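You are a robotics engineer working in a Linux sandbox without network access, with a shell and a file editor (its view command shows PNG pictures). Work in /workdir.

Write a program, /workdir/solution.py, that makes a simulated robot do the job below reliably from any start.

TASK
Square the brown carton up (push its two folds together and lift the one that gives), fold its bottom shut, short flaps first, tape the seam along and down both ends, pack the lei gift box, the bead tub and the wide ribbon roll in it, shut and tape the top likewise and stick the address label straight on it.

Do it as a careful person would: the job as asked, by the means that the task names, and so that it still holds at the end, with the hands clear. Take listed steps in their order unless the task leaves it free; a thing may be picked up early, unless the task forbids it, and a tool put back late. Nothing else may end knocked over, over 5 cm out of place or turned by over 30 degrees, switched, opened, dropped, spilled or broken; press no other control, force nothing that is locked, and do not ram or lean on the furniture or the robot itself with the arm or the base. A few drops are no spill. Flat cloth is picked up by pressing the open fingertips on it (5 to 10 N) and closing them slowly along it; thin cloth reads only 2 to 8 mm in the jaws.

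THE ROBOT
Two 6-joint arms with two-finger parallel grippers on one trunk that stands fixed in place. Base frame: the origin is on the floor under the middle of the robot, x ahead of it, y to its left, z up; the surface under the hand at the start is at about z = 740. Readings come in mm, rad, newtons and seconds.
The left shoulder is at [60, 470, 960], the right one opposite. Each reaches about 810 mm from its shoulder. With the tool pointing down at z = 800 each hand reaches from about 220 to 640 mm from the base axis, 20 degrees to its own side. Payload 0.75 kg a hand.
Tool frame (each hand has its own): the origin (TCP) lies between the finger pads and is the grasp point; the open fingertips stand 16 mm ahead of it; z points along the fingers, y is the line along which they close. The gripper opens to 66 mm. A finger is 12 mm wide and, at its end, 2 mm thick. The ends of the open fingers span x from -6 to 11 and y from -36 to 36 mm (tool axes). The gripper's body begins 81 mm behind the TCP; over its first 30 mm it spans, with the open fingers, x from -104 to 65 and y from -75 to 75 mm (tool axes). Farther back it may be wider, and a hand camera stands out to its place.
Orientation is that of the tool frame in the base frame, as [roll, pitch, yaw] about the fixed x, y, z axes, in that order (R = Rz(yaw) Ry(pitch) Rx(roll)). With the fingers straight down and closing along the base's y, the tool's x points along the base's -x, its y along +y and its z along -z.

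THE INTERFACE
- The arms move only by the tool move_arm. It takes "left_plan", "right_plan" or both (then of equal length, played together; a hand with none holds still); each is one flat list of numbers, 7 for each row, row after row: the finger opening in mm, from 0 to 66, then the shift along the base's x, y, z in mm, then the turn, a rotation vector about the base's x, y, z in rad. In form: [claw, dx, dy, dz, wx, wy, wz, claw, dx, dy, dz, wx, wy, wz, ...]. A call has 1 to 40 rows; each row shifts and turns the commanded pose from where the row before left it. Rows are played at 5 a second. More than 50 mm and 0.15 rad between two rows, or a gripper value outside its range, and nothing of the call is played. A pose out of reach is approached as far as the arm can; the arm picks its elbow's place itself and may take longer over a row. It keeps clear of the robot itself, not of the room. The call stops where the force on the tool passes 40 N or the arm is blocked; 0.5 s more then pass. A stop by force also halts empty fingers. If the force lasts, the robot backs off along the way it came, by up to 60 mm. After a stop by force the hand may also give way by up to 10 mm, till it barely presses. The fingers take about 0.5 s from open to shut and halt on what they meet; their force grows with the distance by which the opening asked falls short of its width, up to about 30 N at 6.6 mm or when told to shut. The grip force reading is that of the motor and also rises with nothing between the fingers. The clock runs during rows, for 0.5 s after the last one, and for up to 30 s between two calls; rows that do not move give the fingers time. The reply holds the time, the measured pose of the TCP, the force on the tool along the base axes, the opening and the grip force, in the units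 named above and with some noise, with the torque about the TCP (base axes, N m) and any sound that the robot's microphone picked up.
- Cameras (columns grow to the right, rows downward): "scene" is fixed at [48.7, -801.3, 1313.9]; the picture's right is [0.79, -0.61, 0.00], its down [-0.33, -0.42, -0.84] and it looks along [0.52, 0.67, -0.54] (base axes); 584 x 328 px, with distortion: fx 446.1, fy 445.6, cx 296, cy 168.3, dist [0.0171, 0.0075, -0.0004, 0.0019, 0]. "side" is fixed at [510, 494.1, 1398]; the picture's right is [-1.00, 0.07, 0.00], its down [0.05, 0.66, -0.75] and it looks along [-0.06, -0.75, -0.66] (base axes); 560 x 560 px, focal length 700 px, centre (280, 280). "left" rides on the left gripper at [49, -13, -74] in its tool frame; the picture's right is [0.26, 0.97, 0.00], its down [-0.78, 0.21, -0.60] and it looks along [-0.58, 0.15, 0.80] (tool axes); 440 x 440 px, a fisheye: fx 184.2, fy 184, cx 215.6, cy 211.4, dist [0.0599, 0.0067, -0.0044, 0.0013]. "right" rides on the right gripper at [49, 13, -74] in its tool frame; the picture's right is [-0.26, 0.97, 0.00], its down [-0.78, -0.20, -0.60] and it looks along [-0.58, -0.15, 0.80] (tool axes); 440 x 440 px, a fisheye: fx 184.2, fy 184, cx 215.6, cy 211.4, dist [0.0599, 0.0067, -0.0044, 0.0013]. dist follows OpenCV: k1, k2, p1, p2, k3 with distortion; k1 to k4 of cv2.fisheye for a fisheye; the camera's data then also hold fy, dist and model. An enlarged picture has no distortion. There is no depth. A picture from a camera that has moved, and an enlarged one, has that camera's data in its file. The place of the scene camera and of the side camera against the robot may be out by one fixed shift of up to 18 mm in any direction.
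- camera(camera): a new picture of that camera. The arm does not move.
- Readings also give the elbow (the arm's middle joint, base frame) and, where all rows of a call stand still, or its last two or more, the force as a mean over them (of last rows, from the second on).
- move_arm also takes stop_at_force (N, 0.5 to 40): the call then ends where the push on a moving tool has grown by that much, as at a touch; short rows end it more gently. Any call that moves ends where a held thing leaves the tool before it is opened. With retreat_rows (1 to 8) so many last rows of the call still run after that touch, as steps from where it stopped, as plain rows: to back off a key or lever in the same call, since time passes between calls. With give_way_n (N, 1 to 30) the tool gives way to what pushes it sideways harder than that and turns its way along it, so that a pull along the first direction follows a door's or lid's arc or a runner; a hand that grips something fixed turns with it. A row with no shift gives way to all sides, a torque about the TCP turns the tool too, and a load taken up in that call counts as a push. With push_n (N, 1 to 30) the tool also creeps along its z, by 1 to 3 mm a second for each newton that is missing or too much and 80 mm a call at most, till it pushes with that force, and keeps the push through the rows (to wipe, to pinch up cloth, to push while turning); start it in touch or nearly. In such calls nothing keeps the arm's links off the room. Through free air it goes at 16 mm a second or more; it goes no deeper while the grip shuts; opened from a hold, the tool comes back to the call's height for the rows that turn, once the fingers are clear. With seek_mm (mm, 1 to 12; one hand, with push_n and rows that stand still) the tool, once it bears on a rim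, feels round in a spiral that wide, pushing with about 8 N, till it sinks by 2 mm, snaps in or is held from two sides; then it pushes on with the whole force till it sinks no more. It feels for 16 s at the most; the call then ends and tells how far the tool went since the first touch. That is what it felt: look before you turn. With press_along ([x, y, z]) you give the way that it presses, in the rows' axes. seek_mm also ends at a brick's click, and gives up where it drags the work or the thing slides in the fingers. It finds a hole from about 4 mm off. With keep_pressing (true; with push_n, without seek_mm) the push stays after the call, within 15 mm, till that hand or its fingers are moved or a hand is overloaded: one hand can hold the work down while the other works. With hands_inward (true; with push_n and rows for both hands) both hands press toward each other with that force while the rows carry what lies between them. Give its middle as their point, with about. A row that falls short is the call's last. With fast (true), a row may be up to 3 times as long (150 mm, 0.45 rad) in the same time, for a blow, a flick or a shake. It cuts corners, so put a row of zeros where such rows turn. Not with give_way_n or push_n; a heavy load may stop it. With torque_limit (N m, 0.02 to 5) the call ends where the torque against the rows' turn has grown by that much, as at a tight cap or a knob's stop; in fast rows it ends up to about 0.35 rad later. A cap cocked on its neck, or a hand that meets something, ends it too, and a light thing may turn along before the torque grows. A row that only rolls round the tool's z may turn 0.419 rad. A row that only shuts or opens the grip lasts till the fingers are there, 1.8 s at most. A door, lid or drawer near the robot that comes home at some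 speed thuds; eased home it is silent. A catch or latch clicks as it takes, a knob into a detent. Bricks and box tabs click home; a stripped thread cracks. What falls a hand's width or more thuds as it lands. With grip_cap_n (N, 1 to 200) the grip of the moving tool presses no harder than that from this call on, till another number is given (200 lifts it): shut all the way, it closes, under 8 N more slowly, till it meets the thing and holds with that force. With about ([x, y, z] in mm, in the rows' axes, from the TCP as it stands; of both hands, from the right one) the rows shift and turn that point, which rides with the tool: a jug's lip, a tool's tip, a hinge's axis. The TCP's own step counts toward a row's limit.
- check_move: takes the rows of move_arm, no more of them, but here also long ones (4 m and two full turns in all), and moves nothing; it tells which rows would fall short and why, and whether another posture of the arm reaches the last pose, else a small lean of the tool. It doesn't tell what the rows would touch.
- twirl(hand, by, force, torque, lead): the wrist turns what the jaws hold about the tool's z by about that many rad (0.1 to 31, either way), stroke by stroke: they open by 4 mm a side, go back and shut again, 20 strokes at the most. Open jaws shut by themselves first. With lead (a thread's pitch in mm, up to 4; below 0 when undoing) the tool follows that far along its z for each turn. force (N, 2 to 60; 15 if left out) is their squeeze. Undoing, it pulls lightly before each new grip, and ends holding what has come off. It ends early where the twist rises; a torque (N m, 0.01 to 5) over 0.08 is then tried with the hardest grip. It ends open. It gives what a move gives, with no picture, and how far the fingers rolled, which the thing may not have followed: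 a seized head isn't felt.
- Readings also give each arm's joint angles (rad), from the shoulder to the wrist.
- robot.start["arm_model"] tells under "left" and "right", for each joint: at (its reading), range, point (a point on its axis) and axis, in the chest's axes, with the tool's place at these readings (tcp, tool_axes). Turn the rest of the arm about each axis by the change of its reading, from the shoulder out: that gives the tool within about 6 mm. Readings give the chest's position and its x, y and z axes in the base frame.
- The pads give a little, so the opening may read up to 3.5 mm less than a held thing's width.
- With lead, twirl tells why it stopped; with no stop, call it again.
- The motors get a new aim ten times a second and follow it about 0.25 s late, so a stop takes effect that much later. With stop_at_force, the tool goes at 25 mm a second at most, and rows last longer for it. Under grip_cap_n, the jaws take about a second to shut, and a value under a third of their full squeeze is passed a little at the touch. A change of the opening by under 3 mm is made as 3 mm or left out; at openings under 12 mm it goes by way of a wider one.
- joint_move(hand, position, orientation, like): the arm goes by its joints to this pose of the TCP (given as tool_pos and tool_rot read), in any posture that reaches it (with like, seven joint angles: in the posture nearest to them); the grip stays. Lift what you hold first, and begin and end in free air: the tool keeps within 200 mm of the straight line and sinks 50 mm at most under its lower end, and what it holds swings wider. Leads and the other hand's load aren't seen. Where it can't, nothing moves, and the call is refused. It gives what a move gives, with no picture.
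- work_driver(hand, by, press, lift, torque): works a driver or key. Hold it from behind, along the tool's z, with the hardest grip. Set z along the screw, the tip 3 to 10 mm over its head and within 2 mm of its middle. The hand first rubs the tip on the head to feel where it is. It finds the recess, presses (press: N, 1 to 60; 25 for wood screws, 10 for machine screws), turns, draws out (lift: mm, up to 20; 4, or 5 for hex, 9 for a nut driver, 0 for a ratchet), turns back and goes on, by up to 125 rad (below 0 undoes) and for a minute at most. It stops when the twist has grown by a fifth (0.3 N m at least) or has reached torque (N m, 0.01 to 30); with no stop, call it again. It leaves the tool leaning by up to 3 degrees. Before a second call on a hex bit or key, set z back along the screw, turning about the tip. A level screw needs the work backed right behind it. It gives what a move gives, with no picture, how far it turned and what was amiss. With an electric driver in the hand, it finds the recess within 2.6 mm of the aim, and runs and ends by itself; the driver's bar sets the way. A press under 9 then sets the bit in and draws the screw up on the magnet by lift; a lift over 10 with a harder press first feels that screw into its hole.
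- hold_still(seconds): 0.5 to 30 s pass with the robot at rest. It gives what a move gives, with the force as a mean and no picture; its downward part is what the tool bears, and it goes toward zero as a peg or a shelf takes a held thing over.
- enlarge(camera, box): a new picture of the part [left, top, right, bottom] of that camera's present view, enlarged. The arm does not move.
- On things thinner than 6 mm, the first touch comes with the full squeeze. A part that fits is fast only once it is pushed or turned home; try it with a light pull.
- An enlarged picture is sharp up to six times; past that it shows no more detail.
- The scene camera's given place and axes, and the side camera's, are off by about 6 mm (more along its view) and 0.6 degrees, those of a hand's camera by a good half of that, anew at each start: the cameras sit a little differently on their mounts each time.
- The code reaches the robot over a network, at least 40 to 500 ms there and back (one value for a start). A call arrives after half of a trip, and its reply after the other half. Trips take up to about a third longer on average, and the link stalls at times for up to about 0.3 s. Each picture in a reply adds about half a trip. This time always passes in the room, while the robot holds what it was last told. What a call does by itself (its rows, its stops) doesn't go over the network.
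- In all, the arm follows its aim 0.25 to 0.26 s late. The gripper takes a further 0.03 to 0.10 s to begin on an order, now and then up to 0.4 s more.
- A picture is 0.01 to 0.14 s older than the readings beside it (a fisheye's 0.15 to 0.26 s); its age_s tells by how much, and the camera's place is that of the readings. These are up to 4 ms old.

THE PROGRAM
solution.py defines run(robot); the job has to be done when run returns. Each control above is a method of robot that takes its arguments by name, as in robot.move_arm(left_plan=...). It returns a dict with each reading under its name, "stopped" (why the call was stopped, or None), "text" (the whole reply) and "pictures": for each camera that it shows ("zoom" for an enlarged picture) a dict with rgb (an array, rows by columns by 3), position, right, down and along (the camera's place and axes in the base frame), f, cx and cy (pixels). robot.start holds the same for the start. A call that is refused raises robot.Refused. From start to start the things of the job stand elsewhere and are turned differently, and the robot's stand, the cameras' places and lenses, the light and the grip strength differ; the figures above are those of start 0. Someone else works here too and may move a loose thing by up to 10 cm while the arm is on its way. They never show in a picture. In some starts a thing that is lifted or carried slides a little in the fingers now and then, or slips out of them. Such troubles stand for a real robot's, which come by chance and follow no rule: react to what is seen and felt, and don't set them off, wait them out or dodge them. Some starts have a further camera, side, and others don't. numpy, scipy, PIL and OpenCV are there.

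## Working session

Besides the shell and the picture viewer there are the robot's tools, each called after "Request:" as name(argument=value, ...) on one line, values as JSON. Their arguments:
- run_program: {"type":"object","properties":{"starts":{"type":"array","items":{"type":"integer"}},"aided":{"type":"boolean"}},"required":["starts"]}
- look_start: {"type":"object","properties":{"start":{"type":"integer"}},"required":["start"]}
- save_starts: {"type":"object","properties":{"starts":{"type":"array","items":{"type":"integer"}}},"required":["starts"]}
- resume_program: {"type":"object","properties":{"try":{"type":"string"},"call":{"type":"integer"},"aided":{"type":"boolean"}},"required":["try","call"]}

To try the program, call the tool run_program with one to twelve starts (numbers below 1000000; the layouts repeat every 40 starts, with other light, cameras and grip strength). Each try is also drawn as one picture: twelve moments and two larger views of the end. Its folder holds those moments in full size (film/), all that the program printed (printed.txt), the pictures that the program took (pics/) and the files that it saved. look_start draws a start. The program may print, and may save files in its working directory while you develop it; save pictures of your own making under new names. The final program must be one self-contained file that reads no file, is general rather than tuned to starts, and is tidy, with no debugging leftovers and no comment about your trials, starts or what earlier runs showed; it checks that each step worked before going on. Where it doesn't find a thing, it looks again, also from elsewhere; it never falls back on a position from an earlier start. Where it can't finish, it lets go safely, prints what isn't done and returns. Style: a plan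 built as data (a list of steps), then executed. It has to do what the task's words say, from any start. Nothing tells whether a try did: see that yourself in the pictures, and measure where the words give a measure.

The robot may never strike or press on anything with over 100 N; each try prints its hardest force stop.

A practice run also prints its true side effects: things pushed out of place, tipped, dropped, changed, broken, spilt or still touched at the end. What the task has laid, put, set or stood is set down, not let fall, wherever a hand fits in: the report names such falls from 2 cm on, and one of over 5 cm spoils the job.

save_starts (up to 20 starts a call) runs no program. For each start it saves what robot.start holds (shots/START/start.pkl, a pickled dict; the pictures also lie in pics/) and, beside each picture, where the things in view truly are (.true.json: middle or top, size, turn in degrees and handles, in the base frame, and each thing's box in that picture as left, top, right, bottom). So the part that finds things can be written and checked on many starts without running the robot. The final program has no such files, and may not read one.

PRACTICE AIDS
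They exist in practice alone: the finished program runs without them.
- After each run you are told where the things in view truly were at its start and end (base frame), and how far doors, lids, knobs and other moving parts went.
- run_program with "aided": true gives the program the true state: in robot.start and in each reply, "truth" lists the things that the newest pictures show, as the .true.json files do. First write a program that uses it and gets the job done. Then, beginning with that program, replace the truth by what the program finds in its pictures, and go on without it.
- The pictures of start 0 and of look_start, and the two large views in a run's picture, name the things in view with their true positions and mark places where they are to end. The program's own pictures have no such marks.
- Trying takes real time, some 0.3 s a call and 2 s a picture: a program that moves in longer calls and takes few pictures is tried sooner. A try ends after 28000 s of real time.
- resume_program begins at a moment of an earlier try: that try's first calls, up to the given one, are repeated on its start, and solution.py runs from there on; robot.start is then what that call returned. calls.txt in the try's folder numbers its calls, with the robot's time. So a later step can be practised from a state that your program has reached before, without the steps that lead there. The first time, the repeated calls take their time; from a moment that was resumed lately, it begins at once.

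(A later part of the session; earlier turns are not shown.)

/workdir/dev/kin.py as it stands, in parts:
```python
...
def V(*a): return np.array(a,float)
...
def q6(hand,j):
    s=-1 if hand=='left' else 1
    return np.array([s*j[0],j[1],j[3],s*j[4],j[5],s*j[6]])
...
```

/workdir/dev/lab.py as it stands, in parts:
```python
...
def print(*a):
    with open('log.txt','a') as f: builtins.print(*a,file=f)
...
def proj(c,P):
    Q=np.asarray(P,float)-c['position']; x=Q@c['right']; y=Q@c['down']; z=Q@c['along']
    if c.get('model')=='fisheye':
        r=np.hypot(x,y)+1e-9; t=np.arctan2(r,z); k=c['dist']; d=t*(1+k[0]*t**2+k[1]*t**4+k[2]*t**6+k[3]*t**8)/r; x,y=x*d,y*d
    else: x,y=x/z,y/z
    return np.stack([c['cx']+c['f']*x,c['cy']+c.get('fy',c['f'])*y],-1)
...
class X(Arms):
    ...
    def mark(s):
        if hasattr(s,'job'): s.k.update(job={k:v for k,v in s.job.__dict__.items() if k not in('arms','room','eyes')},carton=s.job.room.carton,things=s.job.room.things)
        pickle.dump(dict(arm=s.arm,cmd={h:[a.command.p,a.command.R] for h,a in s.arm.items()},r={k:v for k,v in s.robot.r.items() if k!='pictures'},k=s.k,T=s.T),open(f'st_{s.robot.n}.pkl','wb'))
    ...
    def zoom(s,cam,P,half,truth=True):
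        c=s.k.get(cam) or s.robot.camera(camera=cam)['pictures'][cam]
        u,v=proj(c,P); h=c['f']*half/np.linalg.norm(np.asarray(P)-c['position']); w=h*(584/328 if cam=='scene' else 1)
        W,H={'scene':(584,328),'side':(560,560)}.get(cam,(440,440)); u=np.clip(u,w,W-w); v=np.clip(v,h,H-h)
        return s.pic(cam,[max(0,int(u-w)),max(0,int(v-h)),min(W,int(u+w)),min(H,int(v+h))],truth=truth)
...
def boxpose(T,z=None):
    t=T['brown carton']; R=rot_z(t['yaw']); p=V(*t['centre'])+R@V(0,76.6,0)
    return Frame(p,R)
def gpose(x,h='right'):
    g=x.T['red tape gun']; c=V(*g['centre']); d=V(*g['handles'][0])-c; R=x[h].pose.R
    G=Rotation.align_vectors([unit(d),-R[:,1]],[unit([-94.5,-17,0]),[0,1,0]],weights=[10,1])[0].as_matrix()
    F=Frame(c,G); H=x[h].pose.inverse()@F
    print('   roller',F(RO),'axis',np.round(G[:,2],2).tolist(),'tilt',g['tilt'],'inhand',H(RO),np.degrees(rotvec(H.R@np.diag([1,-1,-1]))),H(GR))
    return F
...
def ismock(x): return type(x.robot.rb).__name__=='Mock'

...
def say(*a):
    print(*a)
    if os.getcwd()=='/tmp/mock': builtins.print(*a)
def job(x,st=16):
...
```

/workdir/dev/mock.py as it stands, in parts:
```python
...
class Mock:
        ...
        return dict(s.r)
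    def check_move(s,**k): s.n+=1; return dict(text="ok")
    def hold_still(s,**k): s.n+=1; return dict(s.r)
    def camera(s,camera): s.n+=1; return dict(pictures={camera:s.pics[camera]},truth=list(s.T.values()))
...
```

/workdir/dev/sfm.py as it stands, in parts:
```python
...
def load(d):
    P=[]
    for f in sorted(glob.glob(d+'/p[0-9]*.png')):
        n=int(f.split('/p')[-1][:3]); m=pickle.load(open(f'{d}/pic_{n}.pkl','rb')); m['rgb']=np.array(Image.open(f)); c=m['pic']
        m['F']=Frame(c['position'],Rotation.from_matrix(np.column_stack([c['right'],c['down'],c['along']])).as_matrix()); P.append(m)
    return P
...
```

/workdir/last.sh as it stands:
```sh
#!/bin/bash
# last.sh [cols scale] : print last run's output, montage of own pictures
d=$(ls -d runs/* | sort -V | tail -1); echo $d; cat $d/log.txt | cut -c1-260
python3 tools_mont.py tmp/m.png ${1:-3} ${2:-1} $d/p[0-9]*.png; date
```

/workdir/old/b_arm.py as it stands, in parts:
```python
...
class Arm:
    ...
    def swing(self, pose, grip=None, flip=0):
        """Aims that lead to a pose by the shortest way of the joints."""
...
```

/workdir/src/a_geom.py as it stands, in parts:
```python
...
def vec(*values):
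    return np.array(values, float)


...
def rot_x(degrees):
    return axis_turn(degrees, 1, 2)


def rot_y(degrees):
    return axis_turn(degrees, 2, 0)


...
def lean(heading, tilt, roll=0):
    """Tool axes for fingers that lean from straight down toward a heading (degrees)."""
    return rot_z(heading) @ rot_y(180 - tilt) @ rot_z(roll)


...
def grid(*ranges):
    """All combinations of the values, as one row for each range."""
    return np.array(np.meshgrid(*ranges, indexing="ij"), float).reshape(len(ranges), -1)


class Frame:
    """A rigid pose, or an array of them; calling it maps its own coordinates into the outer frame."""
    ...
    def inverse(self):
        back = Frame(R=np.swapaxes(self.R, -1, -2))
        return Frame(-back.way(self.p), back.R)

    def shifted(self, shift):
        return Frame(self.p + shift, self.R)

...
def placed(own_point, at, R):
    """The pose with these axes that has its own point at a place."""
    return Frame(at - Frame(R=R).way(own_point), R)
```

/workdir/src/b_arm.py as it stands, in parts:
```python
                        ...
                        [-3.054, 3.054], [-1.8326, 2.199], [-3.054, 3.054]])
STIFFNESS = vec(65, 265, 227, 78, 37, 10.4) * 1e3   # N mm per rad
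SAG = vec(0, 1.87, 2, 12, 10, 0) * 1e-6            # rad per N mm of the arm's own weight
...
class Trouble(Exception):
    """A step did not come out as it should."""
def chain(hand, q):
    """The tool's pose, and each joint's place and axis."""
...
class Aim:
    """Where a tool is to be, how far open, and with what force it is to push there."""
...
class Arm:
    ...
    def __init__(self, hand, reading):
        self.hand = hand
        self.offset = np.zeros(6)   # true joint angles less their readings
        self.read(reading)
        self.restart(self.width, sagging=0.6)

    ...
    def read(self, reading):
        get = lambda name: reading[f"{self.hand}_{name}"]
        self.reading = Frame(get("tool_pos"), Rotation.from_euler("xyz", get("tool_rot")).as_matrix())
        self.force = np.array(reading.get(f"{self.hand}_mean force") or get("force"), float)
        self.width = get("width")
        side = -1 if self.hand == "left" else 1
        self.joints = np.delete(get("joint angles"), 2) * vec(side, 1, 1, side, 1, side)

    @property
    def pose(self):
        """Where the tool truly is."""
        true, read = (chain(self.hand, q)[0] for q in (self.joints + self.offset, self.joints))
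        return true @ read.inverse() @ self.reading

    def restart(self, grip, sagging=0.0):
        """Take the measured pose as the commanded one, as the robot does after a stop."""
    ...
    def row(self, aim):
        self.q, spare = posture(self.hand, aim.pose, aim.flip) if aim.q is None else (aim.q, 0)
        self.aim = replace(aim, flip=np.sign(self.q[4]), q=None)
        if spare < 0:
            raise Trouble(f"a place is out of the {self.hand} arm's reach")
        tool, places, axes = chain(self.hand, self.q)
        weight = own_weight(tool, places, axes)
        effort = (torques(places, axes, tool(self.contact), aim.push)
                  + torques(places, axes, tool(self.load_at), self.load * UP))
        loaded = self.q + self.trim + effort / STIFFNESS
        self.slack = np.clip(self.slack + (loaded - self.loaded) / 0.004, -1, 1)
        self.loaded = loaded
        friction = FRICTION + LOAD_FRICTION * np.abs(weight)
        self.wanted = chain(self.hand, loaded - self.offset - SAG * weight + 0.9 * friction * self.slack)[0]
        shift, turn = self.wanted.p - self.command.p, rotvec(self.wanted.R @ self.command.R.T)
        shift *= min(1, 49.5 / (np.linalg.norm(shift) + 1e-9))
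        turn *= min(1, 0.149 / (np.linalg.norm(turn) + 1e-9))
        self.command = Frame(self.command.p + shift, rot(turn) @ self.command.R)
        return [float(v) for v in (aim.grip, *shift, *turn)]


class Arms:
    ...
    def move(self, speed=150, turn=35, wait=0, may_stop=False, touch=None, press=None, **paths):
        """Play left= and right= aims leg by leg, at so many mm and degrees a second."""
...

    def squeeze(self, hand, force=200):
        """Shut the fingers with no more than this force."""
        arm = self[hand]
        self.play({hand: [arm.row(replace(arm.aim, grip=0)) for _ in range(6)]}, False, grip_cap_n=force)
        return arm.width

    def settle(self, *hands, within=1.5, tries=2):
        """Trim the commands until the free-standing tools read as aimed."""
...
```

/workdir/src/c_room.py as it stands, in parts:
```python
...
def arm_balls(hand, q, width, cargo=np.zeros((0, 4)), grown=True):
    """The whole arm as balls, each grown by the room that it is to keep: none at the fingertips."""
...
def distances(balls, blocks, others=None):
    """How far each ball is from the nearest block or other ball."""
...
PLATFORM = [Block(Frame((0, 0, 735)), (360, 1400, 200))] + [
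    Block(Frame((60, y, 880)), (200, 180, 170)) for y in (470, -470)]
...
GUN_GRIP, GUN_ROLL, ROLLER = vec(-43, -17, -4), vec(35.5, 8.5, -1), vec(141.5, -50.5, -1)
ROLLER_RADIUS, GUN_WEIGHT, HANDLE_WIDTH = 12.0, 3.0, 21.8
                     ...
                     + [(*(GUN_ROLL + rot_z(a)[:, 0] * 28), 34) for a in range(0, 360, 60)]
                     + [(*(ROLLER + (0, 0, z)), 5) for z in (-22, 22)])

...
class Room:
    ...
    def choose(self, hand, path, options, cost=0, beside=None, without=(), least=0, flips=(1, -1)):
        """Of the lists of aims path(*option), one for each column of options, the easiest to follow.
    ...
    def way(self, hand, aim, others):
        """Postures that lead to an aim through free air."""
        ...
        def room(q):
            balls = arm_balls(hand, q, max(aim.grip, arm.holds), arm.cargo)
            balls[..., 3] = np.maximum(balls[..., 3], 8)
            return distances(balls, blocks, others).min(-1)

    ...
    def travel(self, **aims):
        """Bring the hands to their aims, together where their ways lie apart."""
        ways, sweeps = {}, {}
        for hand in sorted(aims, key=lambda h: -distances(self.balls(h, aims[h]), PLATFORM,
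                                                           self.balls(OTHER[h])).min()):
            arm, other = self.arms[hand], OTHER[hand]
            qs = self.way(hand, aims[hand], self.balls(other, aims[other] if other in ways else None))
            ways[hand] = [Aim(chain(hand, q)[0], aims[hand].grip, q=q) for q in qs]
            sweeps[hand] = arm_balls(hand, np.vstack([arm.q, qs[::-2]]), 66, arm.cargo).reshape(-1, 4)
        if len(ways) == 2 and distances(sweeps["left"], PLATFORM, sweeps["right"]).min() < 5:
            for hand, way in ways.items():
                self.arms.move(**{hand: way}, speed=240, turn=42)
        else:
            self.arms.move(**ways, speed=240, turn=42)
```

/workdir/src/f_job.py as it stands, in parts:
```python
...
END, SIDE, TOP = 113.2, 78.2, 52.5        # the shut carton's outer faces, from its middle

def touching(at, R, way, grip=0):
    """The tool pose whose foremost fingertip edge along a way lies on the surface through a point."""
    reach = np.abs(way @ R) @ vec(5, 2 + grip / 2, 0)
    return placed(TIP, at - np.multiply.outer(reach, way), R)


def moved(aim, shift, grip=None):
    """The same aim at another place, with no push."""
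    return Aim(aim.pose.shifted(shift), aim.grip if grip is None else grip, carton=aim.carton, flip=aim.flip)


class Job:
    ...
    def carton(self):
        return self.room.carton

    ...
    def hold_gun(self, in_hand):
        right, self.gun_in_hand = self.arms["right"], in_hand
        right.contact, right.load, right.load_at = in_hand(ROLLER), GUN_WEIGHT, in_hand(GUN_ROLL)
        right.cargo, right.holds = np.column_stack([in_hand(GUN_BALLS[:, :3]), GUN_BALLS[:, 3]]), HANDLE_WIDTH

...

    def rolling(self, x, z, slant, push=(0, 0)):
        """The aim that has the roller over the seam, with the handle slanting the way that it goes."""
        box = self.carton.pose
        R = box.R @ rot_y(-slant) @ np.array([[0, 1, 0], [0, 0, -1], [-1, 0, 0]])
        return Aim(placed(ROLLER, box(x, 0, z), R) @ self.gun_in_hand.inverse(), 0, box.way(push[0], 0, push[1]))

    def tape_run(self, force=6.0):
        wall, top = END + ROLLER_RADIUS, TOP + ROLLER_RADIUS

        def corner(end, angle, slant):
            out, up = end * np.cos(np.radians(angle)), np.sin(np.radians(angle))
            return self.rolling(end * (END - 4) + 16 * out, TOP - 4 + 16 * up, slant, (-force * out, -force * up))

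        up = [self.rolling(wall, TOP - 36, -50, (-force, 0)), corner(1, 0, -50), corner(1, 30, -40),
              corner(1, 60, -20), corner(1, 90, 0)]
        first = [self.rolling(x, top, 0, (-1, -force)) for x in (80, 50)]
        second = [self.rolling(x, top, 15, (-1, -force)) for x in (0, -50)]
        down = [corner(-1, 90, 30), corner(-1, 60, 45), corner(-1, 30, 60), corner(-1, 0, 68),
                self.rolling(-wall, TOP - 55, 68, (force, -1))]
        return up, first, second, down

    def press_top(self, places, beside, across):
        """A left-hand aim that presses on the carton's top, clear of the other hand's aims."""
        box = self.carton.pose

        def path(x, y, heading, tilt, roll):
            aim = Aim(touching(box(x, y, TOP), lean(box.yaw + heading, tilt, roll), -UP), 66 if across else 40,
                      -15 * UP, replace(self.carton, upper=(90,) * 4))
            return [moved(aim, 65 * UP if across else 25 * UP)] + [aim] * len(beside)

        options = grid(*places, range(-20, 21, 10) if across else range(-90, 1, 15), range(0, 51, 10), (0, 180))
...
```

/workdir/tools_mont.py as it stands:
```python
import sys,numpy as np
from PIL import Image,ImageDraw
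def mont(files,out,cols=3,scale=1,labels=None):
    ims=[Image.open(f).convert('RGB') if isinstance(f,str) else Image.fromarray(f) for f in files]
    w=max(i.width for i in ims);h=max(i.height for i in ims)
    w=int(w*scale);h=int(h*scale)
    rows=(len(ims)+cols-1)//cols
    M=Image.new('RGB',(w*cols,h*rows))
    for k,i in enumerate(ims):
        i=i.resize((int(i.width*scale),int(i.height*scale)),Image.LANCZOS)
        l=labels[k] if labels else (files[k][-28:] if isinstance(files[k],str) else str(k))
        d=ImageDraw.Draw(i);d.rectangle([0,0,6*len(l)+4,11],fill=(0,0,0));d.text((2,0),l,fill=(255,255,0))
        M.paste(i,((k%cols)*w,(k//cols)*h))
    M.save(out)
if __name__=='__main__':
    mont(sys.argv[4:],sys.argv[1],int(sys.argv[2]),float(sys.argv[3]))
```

View /workdir/tmp/m.png

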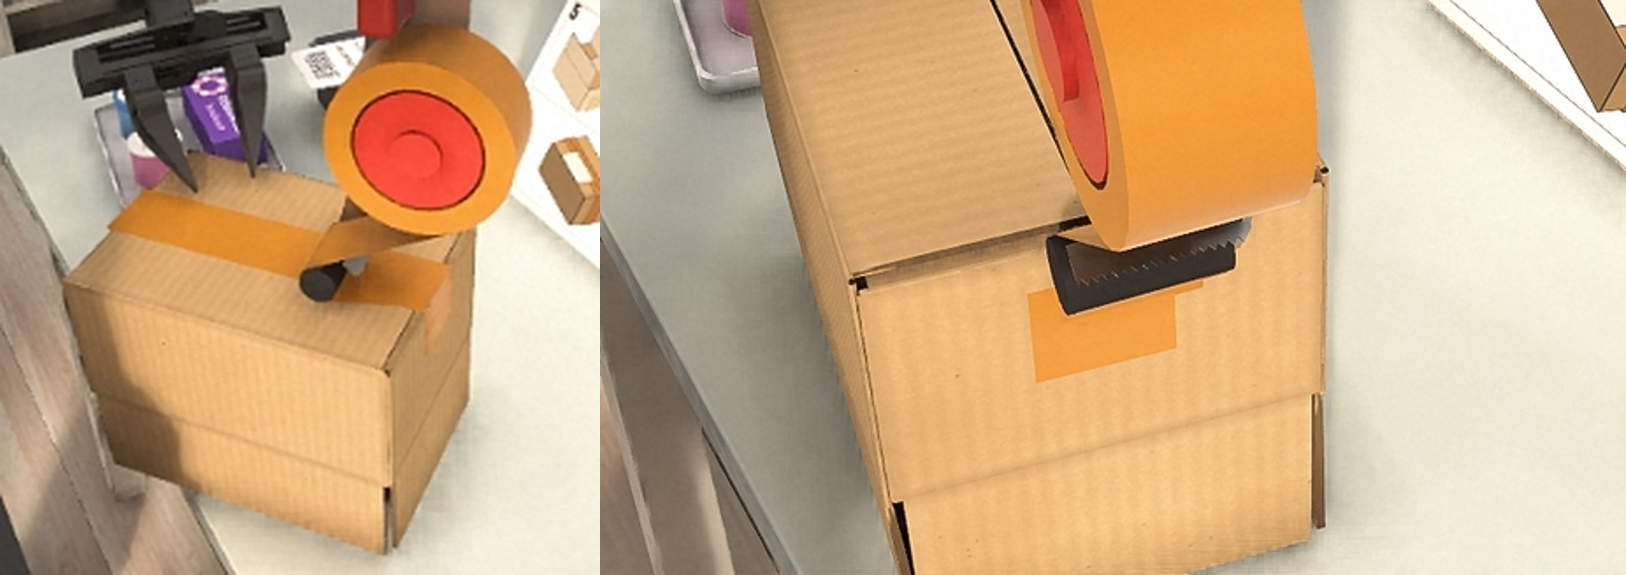

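```bash
cd /workdir && python3 - <<'E'
p='src/f_job.py'; s=open(p).read()
a=s.index("    def rolling(self")
s=s[:a]+'''    def rolling(self, x, z, slant, push=(0, 0)):
        """The aim that has the roller over the seam, with the handle slanting the way that it goes."""
        box = self.carton.pose
        R = box.R @ rot_y(-slant) @ np.array([[0, 1, 0], [0, 0, -1], [-1, 0, 0]])
        gun = placed(ROLLER, box(vec(x, 0, z) + self.lead), R)
        return Aim(gun @ self.gun_in_hand.inverse(), 0, box.way(push[0], 0, push[1]))

    def roll(self, strokes):
        """Follow strokes of the roller; after each, aim beyond by what it has missed in the free directions."""
        right, box = self.arms["right"], self.carton.pose
        for stroke in strokes:
            self.arms.move(right=[self.rolling(*leg) for leg in stroke], speed=55, turn=28, wait=1)
            x, z, _, push = stroke[-1]
            miss = vec(x, 0, z) - box.inverse()(right.pose(right.contact))
            self.lead = self.lead + 0.8 * miss * (abs(push[0]) < 3, 1, abs(push[1]) < 3)
            self.note(stroke[-1], miss)

    def press_top(self, places, beside, across):
        """Left-hand aims over and on the carton's top, clear of the other hand's aims."""
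        box = self.carton.pose

        def path(x, y, heading, tilt, roll):
            aim = Aim(touching(box(x, y, TOP), lean(box.yaw + heading, tilt, roll), -UP), 66 if across else 30,
                      -20 * UP, replace(self.carton, upper=(90,) * 4))
            return [moved(aim, 65 * UP if across else 25 * UP)] + [aim] * len(beside)

        options = grid(*places, range(-20, 21, 10) if across else range(-90, 1, 15), range(0, 51, 10), (0, 180))
        cost = abs(options[2]) / 100 * across + options[3] / 200
        return self.room.choose("left", path, options, cost, [beside[0]] + beside, least=-9)[:2]
'''
s=s.replace('''

def touching(''','''

# The roller's strokes: along the carton, up it, the handle's slant, and the push in these two directions.
# It goes round the corners unpressed, since the soft arm would slip off them.
WALL_RUN, TOP_RUN, FREE = END + ROLLER_RADIUS, TOP + ROLLER_RADIUS, (0, 0)
TAPE_START = [
    [(WALL_RUN + 12, TOP - 32, -58, FREE)],
    [(WALL_RUN, TOP - 32, -58, FREE), (WALL_RUN, TOP - 32, -58, (-6, 0))],
    [(WALL_RUN, TOP - 5, -58, (-6, 1))],
    [(WALL_RUN + 2, TOP - 3, -58, FREE), (WALL_RUN, TOP_RUN + 3, -40, (0, 1)), (END - 2, TOP_RUN + 4, 0, (-1, 0))],
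    [(END - 4, TOP_RUN, 0, (-1, -7)), (80, TOP_RUN, 0, (-1, -7))],
    [(38, TOP_RUN, 0, (-1, -7))]]
TAPE_FINISH = [
    [(-10, TOP_RUN, 5, (-1, -7))],
    [(-60, TOP_RUN, 10, (-1, -7))],
    [(-END, TOP_RUN, 15, (-1, -7))],
    [(-END - 3, TOP_RUN + 2, 15, (-1, 0)), (-WALL_RUN - 4, TOP_RUN, 70, (-1, 0))],
    [(-WALL_RUN - 5, TOP - 6, 70, (0, -1))],
    [(-WALL_RUN, TOP - 7, 70, (6, -1))],
    [(-WALL_RUN, TOP - 50, 70, (6, -1))]]


def touching(''',1)
open(p,'w').write(s)
p='src/c_room.py'; s=open(p).read()
s=s.replace("+ [(*(ROLLER + (0, 0, z)), 5) for z in (-22, 22)])","+ [(*(ROLLER + (x, -x / 3, z)), 5.9) for x in (0, -20, -40) for z in (-30, 22)])")
open(p,'w').write(s)
p='dev/lab.py'; s=open(p).read()
s=s.replace("    F=Frame(c,G); H=","""    tw=np.arange(-12,12,.25); Gs=G@rot_x(tw); k=np.argmin((np.degrees(np.arccos(Gs[:,2,2]))-g['tilt'])**2+((tw-x.k.get('tw',0))/x.k.get('tws',9))**2); G=Gs[k]; x.k.update(tw=tw[k],tws=2)
    F=Frame(c,G); H=""")
s=s.replace("""print('   roller',F(RO),'axis',np.round(G[:,2],2).tolist(),'tilt',g['tilt'],'inhand',""","""print('   tw',tw[k],'tilt',g['tilt'],'inhand',""")
open(p,'w').write(s)
E
cat > solution.py <<'E'
import sys; sys.path.insert(0,'/workdir/dev')
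from lab import *
@guarded
def run(robot):
    x=X(robot,('073_start16',212)); L=x['left']; R=x['right']; x.quiet=True
    j=job(x); j.lead=np.zeros(3); B=j.carton.pose
    def look(): x.zoom('side',(370,-150,900),190)
    def note(leg,miss): say(x.robot.n,np.array(leg[:3]),'miss',miss,'Tz %.0f'%(R.pose.R[:,2]@x.robot.r['right_torque']*100),R.width)
    j.note=note
    def where():
        x.robot.camera(camera='side'); x.mark()
        if ismock(x): return R.pose@j.gun_in_hand
        F=gpose(x); say('   in box',B.inverse()(F(ROLLER)),'box',B.inverse()(boxpose(x.T).p),boxpose(x.T).yaw); return F
    h=j.press_top(((-30,0,30,60),(58,)),[j.rolling(*s[-1]) for s in TAPE_START+TAPE_FINISH],False)
    j.room.travel(left=h[0],right=j.rolling(165,20,-58)); x.move(left=[moved(h[1],0),h[1]],speed=40); x.settle('right')
    j.hold_gun(R.pose.inverse()@where())
    j.roll(TAPE_START); where()
    j.roll(TAPE_FINISH[:3]); where(); x.zoom('scene',B(0,0,30),110)
    j.roll(TAPE_FINISH[3:]); where()
    j.roll([[(-WALL_RUN,TOP-52,50,(3,0))],[(-WALL_RUN,TOP-54,38,(2,0))],[(-WALL_RUN,TOP-56,30,(2,-1))]]); where()
    j.roll([[(-WALL_RUN-25,TOP-56,45,FREE)],[(-WALL_RUN-40,TOP-50,60,FREE)]])
    x.move(left=h[0]); j.room.travel(left=Aim(Frame((400,200,1000),lean(-30,0)),66)); look()
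E
python3 dev/mock.py 16 2>&1| grep -v miss | tail
```

```text
  File "/workdir/solution.py", line 16, in run
    j.hold_gun(R.pose.inverse()@where())
                                ~~~~~^^
  File "/workdir/solution.py", line 11, in where
    x.robot.camera(camera='side'); x.mark()
                                   ~~~~~~^^
  File "/workdir/dev/lab.py", line 56, in mark
    pickle.dump(dict(arm=s.arm,cmd={h:[a.command.p,a.command.R] for h,a in s.arm.items()},r={k:v for k,v in s.robot.r.items() if k!='pictures'},k=s.k,T=s.T),open(f'st_{s.robot.n}.pkl','wb'))
    ~~~~~~~~~~~^^^^^^^^^^^^^^^^^^^^^^^^^^^^^^^^^^^^^^^^^^^^^^^^^^^^^^^^^^^^^^^^^^^^^^^^^^^^^^^^^^^^^^^^^^^^^^^^^^^^^^^^^^^^^^^^^^^^^^^^^^^^^^^^^^^^^^^^^^^^^^^^^^^^^^^^^^^^^^^^^^^^^^^^^^^^^^^
AttributeError: Can't get local object 'run.<locals>.note'
```

```bash
cd /workdir && sed -i "s|if k not in('arms','room','eyes')|if k not in('arms','room','eyes','note')|" dev/lab.py; python3 dev/mock.py 16 2>&1| grep -v miss | tail
```

```text
choose press_top left [-30.  58. -30.  50. 180.] -1 [44.  18.7 23.   9.5] 0.1s
call 242 left {'sing'} [-40.  19.  77.  21.  63.   1.]
mock ok
```

Request:
resume_program(try="073_start16", call=212, aided=true)

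```text
start 16: the program ran to its end; ended at 560 s after 32 calls; force stops 0; side effects: order gun is still touched; picture: runs/074_start16/film.png
truly, at the start (base frame, mm): brown carton middle [479.0, -87.0, 742.0], turned -92.0 degrees; lei gift box middle [495.0, 193.0, 763.0], turned -97.0 degrees; brown carton inside top [434.0, -86.0, 818.0], turned -92.0 degrees; bead tub middle [427.0, 246.0, 767.0], turned -99.0 degrees; wide ribbon roll middle [414.0, 165.0, 764.0], turned -109.0 degrees; address label middle [626.0, 151.0, 815.0], turned -99.0 degrees; order tray middle [455.0, 199.0, 746.0], turned -99.0 degrees; brown carton front bottom flap middle [390.0, -84.0, 742.0], turned to 0.0 degrees (shut 90.0, open 0.0); brown carton back bottom flap middle [386.0, -234.0, 751.0], turned to 0.0 degrees (shut 90.0, open 0.0); brown carton left bottom flap middle [395.0, -49.0, 748.0], turned to 0.0 degrees (shut 90.0, open 0.0); brown carton right bottom flap middle [388.0, -269.0, 744.0], turned to -0.0 degrees (shut 90.0, open 0.0); brown carton back wall middle [474.0, -237.0, 751.0], turned to 178.0 degrees (shut 90.0, open 0.0); brown carton left wall middle [480.0, -52.0, 748.0], turned to 2.0 degrees (shut 90.0, open 0.0); brown carton right wall middle [473.0, -272.0, 744.0], turned to 2.0 degrees (shut 90.0, open 0.0); label feeder middle [651.0, 146.0, 777.0], turned -99.0 degrees; brown carton left top flap middle [565.0, -54.0, 748.0], turned to 0.0 degrees (shut 90.0, open 0.0)
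truly, at the end (base frame, mm): brown carton middle [327.0, -238.0, 866.0], turned -51.0 degrees; lei gift box middle [495.0, 193.0, 763.0], turned -97.0 degrees; brown carton inside top [387.0, -189.0, 911.0], turned -51.0 degrees; bead tub middle [427.0, 246.0, 767.0], turned -99.0 degrees; wide ribbon roll middle [414.0, 165.0, 764.0], turned -109.0 degrees; address label middle [626.0, 151.0, 815.0], turned -99.0 degrees; red tape gun middle [214.0, 19.0, 978.0], turned -58.0 degrees; brown carton back bottom flap middle [417.0, -165.0, 917.0], turned to 90.4 degrees (shut 90.0, open 0.0); brown carton back wall middle [447.0, -141.0, 866.0], turned to 90.5 degrees (shut 90.0, open 0.0); brown carton left wall middle [316.0, -103.0, 866.0], turned to 89.5 degrees (shut 90.0, open 0.0); brown carton left bottom flap middle [340.0, -133.0, 912.0], turned to 91.6 degrees (shut 90.0, open 0.0); brown carton right bottom flap middle [434.0, -246.0, 912.0], turned to 91.5 degrees (shut 90.0, open 0.0); brown carton front bottom flap middle [357.0, -214.0, 917.0], turned to 90.4 degrees (shut 90.0, open 0.0); brown carton left top flap middle [316.0, -103.0, 782.0], turned to -0.0 degrees (shut 90.0, open 0.0); brown carton right wall middle [458.0, -276.0, 866.0], turned to 89.5 degrees (shut 90.0, open 0.0); brown carton back top flap middle [446.0, -142.0, 778.0], turned to 1.0 degrees (shut 90.0, open 0.0)
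truly, parts that move: brown carton front bottom flap turns from 90 (shut) to 0 (open) degrees: 0 at the start, 0 to 90.5 on the way, 90.4 at the end; brown carton back bottom flap turns from 90 (shut) to 0 (open) degrees: 0 at the start, 0 to 90.4 on the way, 90.4 at the end; brown carton left bottom flap turns from 90 (shut) to 0 (open) degrees: 0 at the start, 0 to 92.6 on the way, 91.6 at the end; brown carton right bottom flap turns from 90 (shut) to 0 (open) degrees: -0 at the start, -0 to 92.4 on the way, 91.5 at the end; brown carton back wall turns from 90 (shut) to 0 (open) degrees: 178 at the start, 90.5 to 178 on the way, 90.5 at the end; brown carton left wall turns from 90 (shut) to 0 (open) degrees: 2 at the start, 2 to 89.5 on the way, 89.5 at the end; brown carton right wall turns from 90 (shut) to 0 (open) degrees: 2 at the start, 2 to 89.5 on the way, 89.5 at the end; brown carton left top flap turns from 90 (shut) to 0 (open) degrees: 0 at the start, 0 to 0 on the way, -0 at the end
```

```bash
cd /workdir && ./last.sh 2 0.8
```

```text
runs/074_start16
choose press_top left [-30.  58. -30.  50. 180.] -1 [44.  18.7 23.   9.5] 0.1s
   tw -7.25 tilt 96 inhand [144.3  30.5 140.9] [ -6.5 -49.7  -3.7] [19.6 -0.5  4.3]
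   in box [162.6  -3.3  19.6] box [0. 0. 0.] -50.0
218 [137.2  20.5 -58. ] miss [-1.4 -2.8 -4.7] Tz -22 22.7
219 [125.2  20.5 -58. ] miss [ 1.9  8.4 -5. ] Tz -47 22.5
220 [125.2  47.5 -58. ] miss [ 3.8  0.8 -4.4] Tz -59 22.7
221 [111.2  68.5   0. ] miss [ 6.2 -6.7  4.4] Tz 8 21.8
222 [80.  64.5  0. ] miss [-0.8  4.5  0.8] Tz 13 21.8
223 [38.  64.5  0. ] miss [0.1 2.  0.9] Tz 10 21.8
   tw -7.25 tilt 88 inhand [146.9  35.4 136.7] [ -6.7 -48.3  -3.3] [18.9  3.2  3.4]
   in box [32.6 -6.  65.3] box [-2.1 -1.   0. ] -51.0
225 [-10.   64.5   5. ] miss [2.2 6.6 0.3] Tz 8 21.8
226 [-60.   64.5  10. ] miss [-3.1 -1.1 -0. ] Tz -11 21.8
227 [-113.2   64.5   15. ] miss [-14.2  -0.5   0.1] Tz -36 21.8
   tw -6.0 tilt 88 inhand [148.1  32.4 136. ] [ -4.9 -47.6  -4.1] [18.7  4.9  3. ]
   in box [-101.7   -5.3   65. ] box [-1.5 -0.3  0. ] -51.0
229 TRUTH Bb=90.3 Bf=90.2 Bl=90.1 Br=90 wl=89.5 wr=89.5 carton[327, -237, 866] y-51 t90
230 [-129.2   64.5   70. ] miss [13.8 -4.9  3. ] Tz 25 21.6
231 [-130.2   46.5   70. ] miss [ 0.2 -0.6  5.3] Tz 32 21.6
232 [-125.2   45.5   70. ] miss [-8.7  5.3 -3.6] Tz 70 22.1
233 [-125.2    2.5   70. ] miss [-10.7   3.2  -3.5] Tz 59 22.3
   tw 0.0 tilt 92 inhand [162.4  43.9 112.8] [ -0.5 -38.4   1.5] [16.7  5.4  1.2]
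   in box [-129.1  -33.9   -5.7] box [-0.7 -0.9  0. ] -51.0
235 [-125.2    0.5   50. ] miss [-13.7   3.4   1.5] Tz 34 22.3
236 [-125.2   -1.5   38. ] miss [-9.9  2.3  1.1] Tz 21 22.3
237 [-125.2   -3.5   30. ] miss [0.9 0.5 2.8] Tz 21 22.3
   tw 1.75 tilt 82 inhand [164.8  44.6 112.9] [  1.1 -37.3   2.3] [17.9  5.3  3.2]
   in box [-144.8  -32.9   -7.2] box [-0.7 -0.9  0. ] -51.0
239 [-150.2   -3.5   45. ] miss [ 6.4 -2.1 -0.9] Tz 23 22.1
240 [-165.2    2.5   60. ] miss [ 1.  -5.7 -1.4] Tz 26 22.1
TROUBLE a move ended early: left hand out of reach, approached as far as the arm can: row 15 (row 15: the arm can't ta
243 TRUTH Bb=90.4 Bf=90.4 Bl=91.6 Br=91.5 wl=89.5 wr=89.5 carton[327, -238, 866] y-51 t90
ENDED a move ended early: left hand out of reach, approached as far as the arm can: row 15 (row 15: the ar
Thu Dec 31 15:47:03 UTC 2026
```

View /workdir/tmp/m.png

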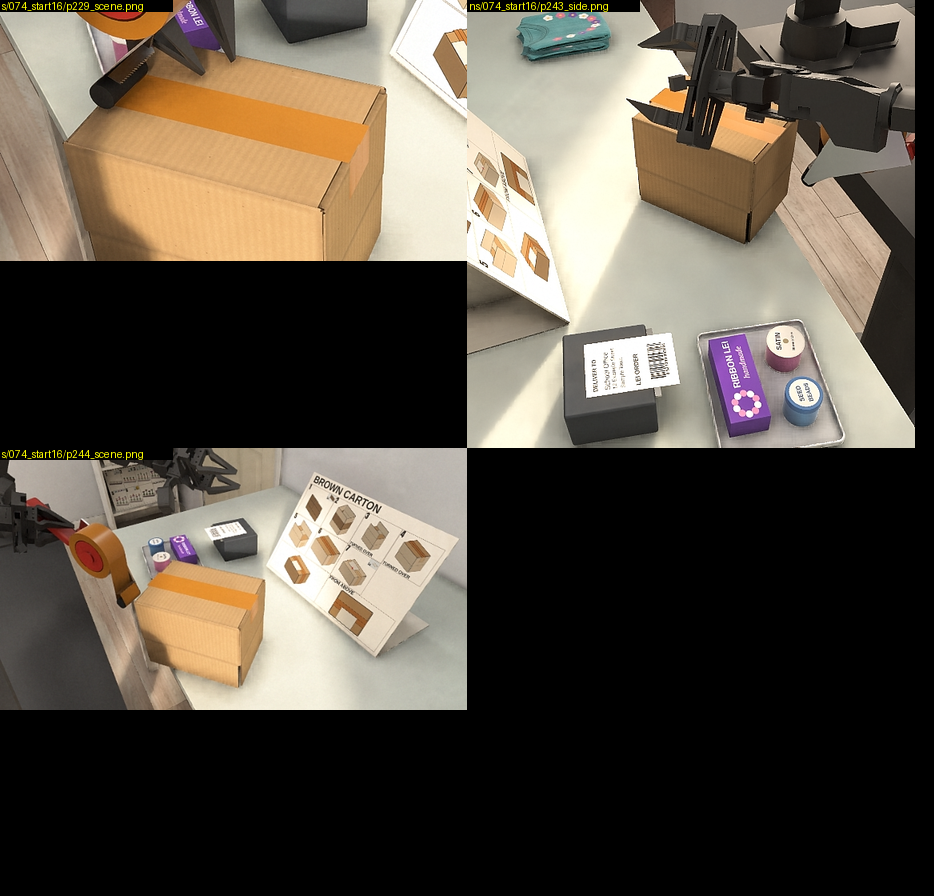

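```bash
cd /workdir && python3 - <<'E'
p='src/b_arm.py'; s=open(p).read()
s=s.replace('''        self.offset = np.zeros(6)   # true joint angles less their readings
''','''        self.offset = np.zeros(6)   # true joint angles less their readings
''')
s=s.replace('''        side = -1 if self.hand == "left" else 1
        self.joints = np.delete(get("joint angles"), 2) * vec(side, 1, 1, side, 1, side)
''','''        self.joints = np.delete(get("joint angles"), 2) * JOINT_SIGNS[self.hand]
''')
s=s.replace('''STIFFNESS =''','''JOINT_SIGNS = {"left": vec(-1, 1, 1, -1, 1, -1), "right": np.ones(6)}
STIFFNESS =''',1)
s=s.replace('''        self.wanted = chain(self.hand, loaded - self.offset - SAG * weight + 0.9 * friction * self.slack)[0]
''','''        self.motors = loaded - self.offset - SAG * weight + 0.9 * friction * self.slack
        self.wanted = chain(self.hand, self.motors)[0]
''')
s=s.replace('''    def squeeze(self''','''    def swing(self, hand, aim):
        """Go a short way by the joints, as rows cannot where the wrist is straight."""
        arm = self[hand]
        arm.row(aim)
        arm.command = arm.wanted
        reply = self.robot.joint_move(hand=hand, position=arm.command.p.tolist(),
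                                      orientation=Rotation.from_matrix(arm.command.R).as_euler("xyz").tolist(),
                                      like=np.insert(arm.motors * JOINT_SIGNS[hand], 2, 0).tolist())
        for each in self.arm.values():
            each.read(reply)
        if reply["stopped"]:
            arm.restart(aim.grip)
            raise Trouble("a move ended early: " + reply["stopped"])

    def squeeze(self''')
open(p,'w').write(s)
p='src/c_room.py'; s=open(p).read()
a=s.index("        if len(ways) == 2 and distances(")
s=s[:a]+'''        straight = {hand: [i for i, aim in enumerate(way) if abs(aim.q[4]) < 0.22] for hand, way in ways.items()}
        apart = len(ways) == 1 or distances(sweeps["left"], PLATFORM, sweeps["right"]).min() > 5
        if apart and not any(straight.values()):
            self.arms.move(**ways, speed=240, turn=42)
            return
        for hand, way in ways.items():
            done = 0
            for i in straight[hand] + [len(way)]:
                if i > done:
                    self.arms.move(**{hand: way[done:i]}, speed=240, turn=42)
                if i < len(way) and (i + 1 not in straight[hand] or i % 6 == 0):
                    self.arms.swing(hand, way[min(i + 1, len(way) - 1)])
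                done = i + 1
'''
s=s.replace("+ [(*(ROLLER + (x, -x / 3, z)), 5.9)","+ [(x, y, -22, 9) for x in (-35, 0, 35, 70) for y in (-20, 20)]\n                     + [(*(ROLLER + (x, -x / 3, z)), 5.9)")
open(p,'w').write(s)
p='src/f_job.py'; s=open(p).read()
s=s.replace("66 if across else 30,","66 if across else 0,")
s=s.replace("range(0, 51, 10), (0, 180))","range(0, 51, 10),\n                       range(0, 360, 180 if across else 20))")
open(p,'w').write(s)
s=open('solution.py').read()
s=s.replace("[j.rolling(*s[-1]) for s in TAPE_START+TAPE_FINISH]","[j.rolling(*s[-1]) for s in TAPE_FINISH[2:]]+[j.rolling(u,TOP_RUN,10) for u in (20,-10,-40,-65,-90)]+[j.rolling(-WALL_RUN,TOP_RUN,u) for u in (35,50)]")
open('solution.py','w').write(s)
E
python3 dev/mock.py 16 2>&1| grep -v miss | tail -4
```

```text
  File "/workdir/dev/lab.py", line 14, in f
    r=getattr(s.rb,name)(**k); s.n+=1
      ~~~~~~~^^^^^^^^^^^
AttributeError: 'Mock' object has no attribute 'joint_move'
```

```bash
cd /workdir && python3 - <<'E'
p='dev/mock.py'; s=open(p).read()
s=s.replace("    def check_move(","""    def joint_move(s,hand,position,orientation,like):
        s.n+=1; h=hand; s.cmd[h]=[V(*position),Rot.from_euler('xyz',orientation).as_matrix()]; s.q[h]=q6(h,like)
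        s.r[h+'_tool_pos']=position; s.r[h+'_tool_rot']=orientation; s.r[h+'_joint angles']=like; s.r['stopped']=None; return dict(s.r)
    def check_move(""")
open(p,'w').write(s)
E
python3 dev/mock.py 16 2>&1| grep -v miss | tail -4
```

```text
choose press_top left [-30.  58. -30.  50. 200.] -1 [43.6 18.9 23.  10.9] 0.1s
mock ok
```

```bash
cd /workdir && ls runs/074_start16/st_*; python3 - <<'E'
s=open('solution.py').read()
s=s.replace("('073_start16',212)","('074_start16',229)").replace("j.lead=np.zeros(3); ","")
a=s.index("    h=j.press_top")
s=s[:a]+'''    for st in TAPE_FINISH[3:]+[[(-WALL_RUN,TOP-52,50,(3,0))],[(-WALL_RUN,TOP-54,38,(2,0))]]:
        for leg in st: j.roll([[leg]]); where(); x.zoom('scene',B(-120,0,50),80,False)
    x.move(left=L.aim.pose.shifted(V(0,0,30))); j.roll([[(-WALL_RUN-25,TOP-56,45,FREE)]])
    j.room.travel(left=Aim(Frame((400,200,1000),lean(-30,0)),66)); look()
'''
open('solution.py','w').write(s)
E
python3 dev/mock.py 16 2>&1| grep -v miss | tail -4
```

```text
runs/074_start16/st_217.pkl
runs/074_start16/st_224.pkl
runs/074_start16/st_228.pkl
runs/074_start16/st_229.pkl
runs/074_start16/st_234.pkl
runs/074_start16/st_238.pkl
runs/074_start16/st_243.pkl
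runs/074_start16/st_244.pkl
mock ok
```

Request:
resume_program(try="074_start16", call=229, aided=true)

```text
start 16: the program ran to its end; ended at 568 s after 28 calls; force stops 0; side effects: order gun is still touched; picture: runs/075_start16/film.png
truly, at the start (base frame, mm): brown carton middle [479.0, -87.0, 742.0], turned -92.0 degrees; lei gift box middle [495.0, 193.0, 763.0], turned -97.0 degrees; brown carton inside top [434.0, -86.0, 818.0], turned -92.0 degrees; bead tub middle [427.0, 246.0, 767.0], turned -99.0 degrees; wide ribbon roll middle [414.0, 165.0, 764.0], turned -109.0 degrees; address label middle [626.0, 151.0, 815.0], turned -99.0 degrees; order tray middle [455.0, 199.0, 746.0], turned -99.0 degrees; brown carton front bottom flap middle [390.0, -84.0, 742.0], turned to 0.0 degrees (shut 90.0, open 0.0); brown carton back bottom flap middle [386.0, -234.0, 751.0], turned to 0.0 degrees (shut 90.0, open 0.0); brown carton left bottom flap middle [395.0, -49.0, 748.0], turned to 0.0 degrees (shut 90.0, open 0.0); brown carton right bottom flap middle [388.0, -269.0, 744.0], turned to -0.0 degrees (shut 90.0, open 0.0); brown carton back wall middle [474.0, -237.0, 751.0], turned to 178.0 degrees (shut 90.0, open 0.0); brown carton left wall middle [480.0, -52.0, 748.0], turned to 2.0 degrees (shut 90.0, open 0.0); brown carton right wall middle [473.0, -272.0, 744.0], turned to 2.0 degrees (shut 90.0, open 0.0); label feeder middle [651.0, 146.0, 777.0], turned -99.0 degrees; brown carton left top flap middle [565.0, -54.0, 748.0], turned to 0.0 degrees (shut 90.0, open 0.0)
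truly, at the end (base frame, mm): brown carton middle [328.0, -238.0, 866.0], turned -51.0 degrees; lei gift box middle [495.0, 193.0, 763.0], turned -97.0 degrees; brown carton inside top [387.0, -190.0, 911.0], turned -51.0 degrees; bead tub middle [427.0, 246.0, 767.0], turned -99.0 degrees; wide ribbon roll middle [414.0, 165.0, 764.0], turned -109.0 degrees; address label middle [626.0, 151.0, 815.0], turned -99.0 degrees; red tape gun middle [234.0, -16.0, 990.0], turned -65.0 degrees; brown carton left wall middle [317.0, -104.0, 866.0], turned to 89.5 degrees (shut 90.0, open 0.0); brown carton left bottom flap middle [341.0, -133.0, 912.0], turned to 91.4 degrees (shut 90.0, open 0.0); order tray middle [455.0, 199.0, 746.0], turned -99.0 degrees; brown carton left top flap middle [317.0, -104.0, 782.0], turned to -0.0 degrees (shut 90.0, open 0.0); brown carton back bottom flap middle [418.0, -166.0, 917.0], turned to 90.4 degrees (shut 90.0, open 0.0); brown carton front bottom flap middle [358.0, -214.0, 917.0], turned to 90.4 degrees (shut 90.0, open 0.0); brown carton back wall middle [448.0, -142.0, 866.0], turned to 90.5 degrees (shut 90.0, open 0.0); label feeder middle [651.0, 146.0, 777.0], turned -99.0 degrees; brown carton right bottom flap middle [435.0, -247.0, 912.0], turned to 91.4 degrees (shut 90.0, open 0.0)
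truly, parts that move: brown carton front bottom flap turns from 90 (shut) to 0 (open) degrees: 0 at the start, 0 to 90.5 on the way, 90.4 at the end; brown carton back bottom flap turns from 90 (shut) to 0 (open) degrees: 0 at the start, 0 to 90.4 on the way, 90.4 at the end; brown carton left bottom flap turns from 90 (shut) to 0 (open) degrees: 0 at the start, 0 to 92.2 on the way, 91.4 at the end; brown carton right bottom flap turns from 90 (shut) to 0 (open) degrees: -0 at the start, -0 to 92 on the way, 91.4 at the end; brown carton back wall turns from 90 (shut) to 0 (open) degrees: 178 at the start, 90.5 to 178 on the way, 90.5 at the end; brown carton left wall turns from 90 (shut) to 0 (open) degrees: 2 at the start, 2 to 89.5 on the way, 89.5 at the end; brown carton right wall turns from 90 (shut) to 0 (open) degrees: 2 at the start, 2 to 89.5 on the way, 89.5 at the end; brown carton left top flap turns from 90 (shut) to 0 (open) degrees: 0 at the start, 0 to 0 on the way, -0 at the end
```

```bash
cd /workdir && ./last.sh 4 0.7
```

```text
runs/075_start16
230 [-116.2   66.5   15. ] miss [-14.4   0.6   1.8] Tz -42 22.1
   tw -4.5 tilt 87 inhand [147.9  28.6 136.7] [ -3.  -47.2  -4.7] [17.7  5.3  3.8]
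   in box [-100.7   -6.2   66.1] box [-1.5 -0.3  0. ] -51.0
233 [-129.2   64.5   70. ] miss [27.2 -6.3 -0. ] Tz 32 21.6
   tw -0.75 tilt 92 inhand [158.6  40.8 119.1] [ -0.9 -40.9   0.3] [17.3  5.3  1. ]
   in box [-166.6  -18.1   55.3] box [-1.5 -0.3  0. ] -51.0
236 [-130.2   46.5   70. ] miss [ 0.4 -0.8  5.7] Tz 28 21.6
   tw 0.25 tilt 92 inhand [159.1  39.4 120.7] [  0.1 -41.1   0.5] [18.3  4.5  1.8]
   in box [-139.1  -22.9   32.5] box [-1.5 -0.3  0. ] -51.0
239 [-125.2   45.5   70. ] miss [-10.    6.   -3.9] Tz 72 22.1
   tw 1.0 tilt 92 inhand [160.4  43.9 116.9] [  0.4 -39.8   2. ] [18.   4.8  1.3]
   in box [-128.   -32.5   37.4] box [-0.7 -0.9  0. ] -51.0
242 [-125.2    2.5   70. ] miss [-10.8   2.4  -1.6] Tz 56 22.1
   tw 1.5 tilt 92 inhand [162.3  46.1 113.7] [  0.6 -38.4   2.8] [17.7  4.9  1.6]
   in box [-128.9  -32.4   -9.9] box [-0.7 -0.9  0. ] -51.0
245 [-125.2    0.5   50. ] miss [-15.    3.8  -0.7] Tz 31 22.1
   tw 2.25 tilt 87 inhand [164.3  45.5 113.7] [  1.5 -38.    2.7] [18.9  5.4  2.2]
   in box [-127.6  -35.3   -7.1] box [-0.7 -0.9  0. ] -51.0
248 [-125.2   -1.5   38. ] miss [-9.5  1.8  2.4] Tz 23 22.1
   tw 2.5 tilt 84 inhand [163.9  45.2 115.3] [  1.8 -38.3   2.6] [19.1  5.6  2.8]
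   in box [-133.4  -32.    -8.6] box [-0.7 -0.9  0. ] -51.0
252 [-150.2   -3.5   45. ] miss [ 7.6 -1.6  2.9] Tz 24 22.1
257 TRUTH Bb=90.4 Bf=90.4 Bl=91.4 Br=91.4 wl=89.5 carton[328, -238, 866] y-51 t90
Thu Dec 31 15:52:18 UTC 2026
```

View /workdir/tmp/m.png

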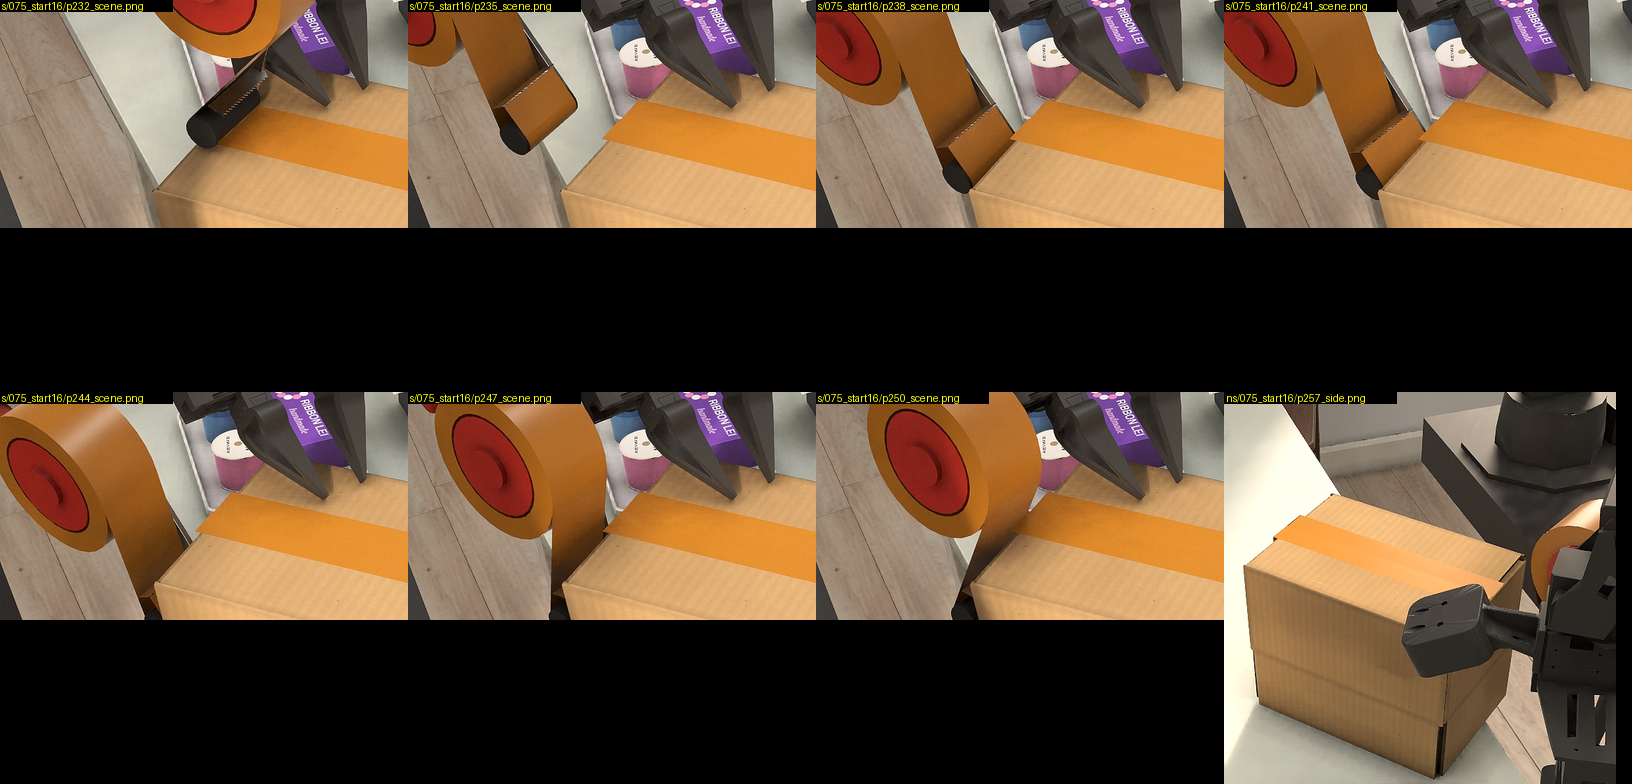

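```bash
cd /workdir && ls runs/075_start16/pics | head -8; python3 - <<'E'
import sys,pickle,glob; sys.path.insert(0,'/workdir/dev')
from lab import *
import cv2,builtins
d=pickle.load(open('/workdir/runs/075_start16/st_231.pkl','rb'))
f=sorted(glob.glob('/workdir/runs/075_start16/pics/*side.png'))
im=cv2.imread(f[0]); im=cv2.resize(im,None,fx=3,fy=3,interpolation=cv2.INTER_CUBIC); o=im.copy()
Bs={h:arm_balls(h,a.joints+a.offset,a.width,a.cargo,False) for h,a in d['arm'].items()}
D=cdist(Bs['left'][:,:3],Bs['right'][:,:3])-Bs['left'][:,3:]-Bs['right'][:,3]; i,k=np.unravel_index(D.argmin(),D.shape); builtins.print(D.min(),d['arm']['left'].pose.inverse()(Bs['left'][i,:3]),k,len(Bs['right']))
c=d['k']['side']
for h in HANDS:
    for b in Bs[h]: cv2.circle(o,tuple((proj(c,b[:3])*3).astype(int).tolist()),int(3*c['f']*b[3]/np.linalg.norm(b[:3]-c['position'])),(0,255,0) if h=='left' else (255,0,0),1)
cv2.imwrite('/workdir/tmp/m.png',np.hstack([im[100:800,880:1680],o[100:800,880:1680]]))
E
```

```text
285_zoom.json
285_zoom.png
287_side.json
287_side.png
288_zoom.json
288_zoom.png
290_side.json
290_side.png
9.8202079675071 [ 17.5  30.7 -50.2] 77 90
```

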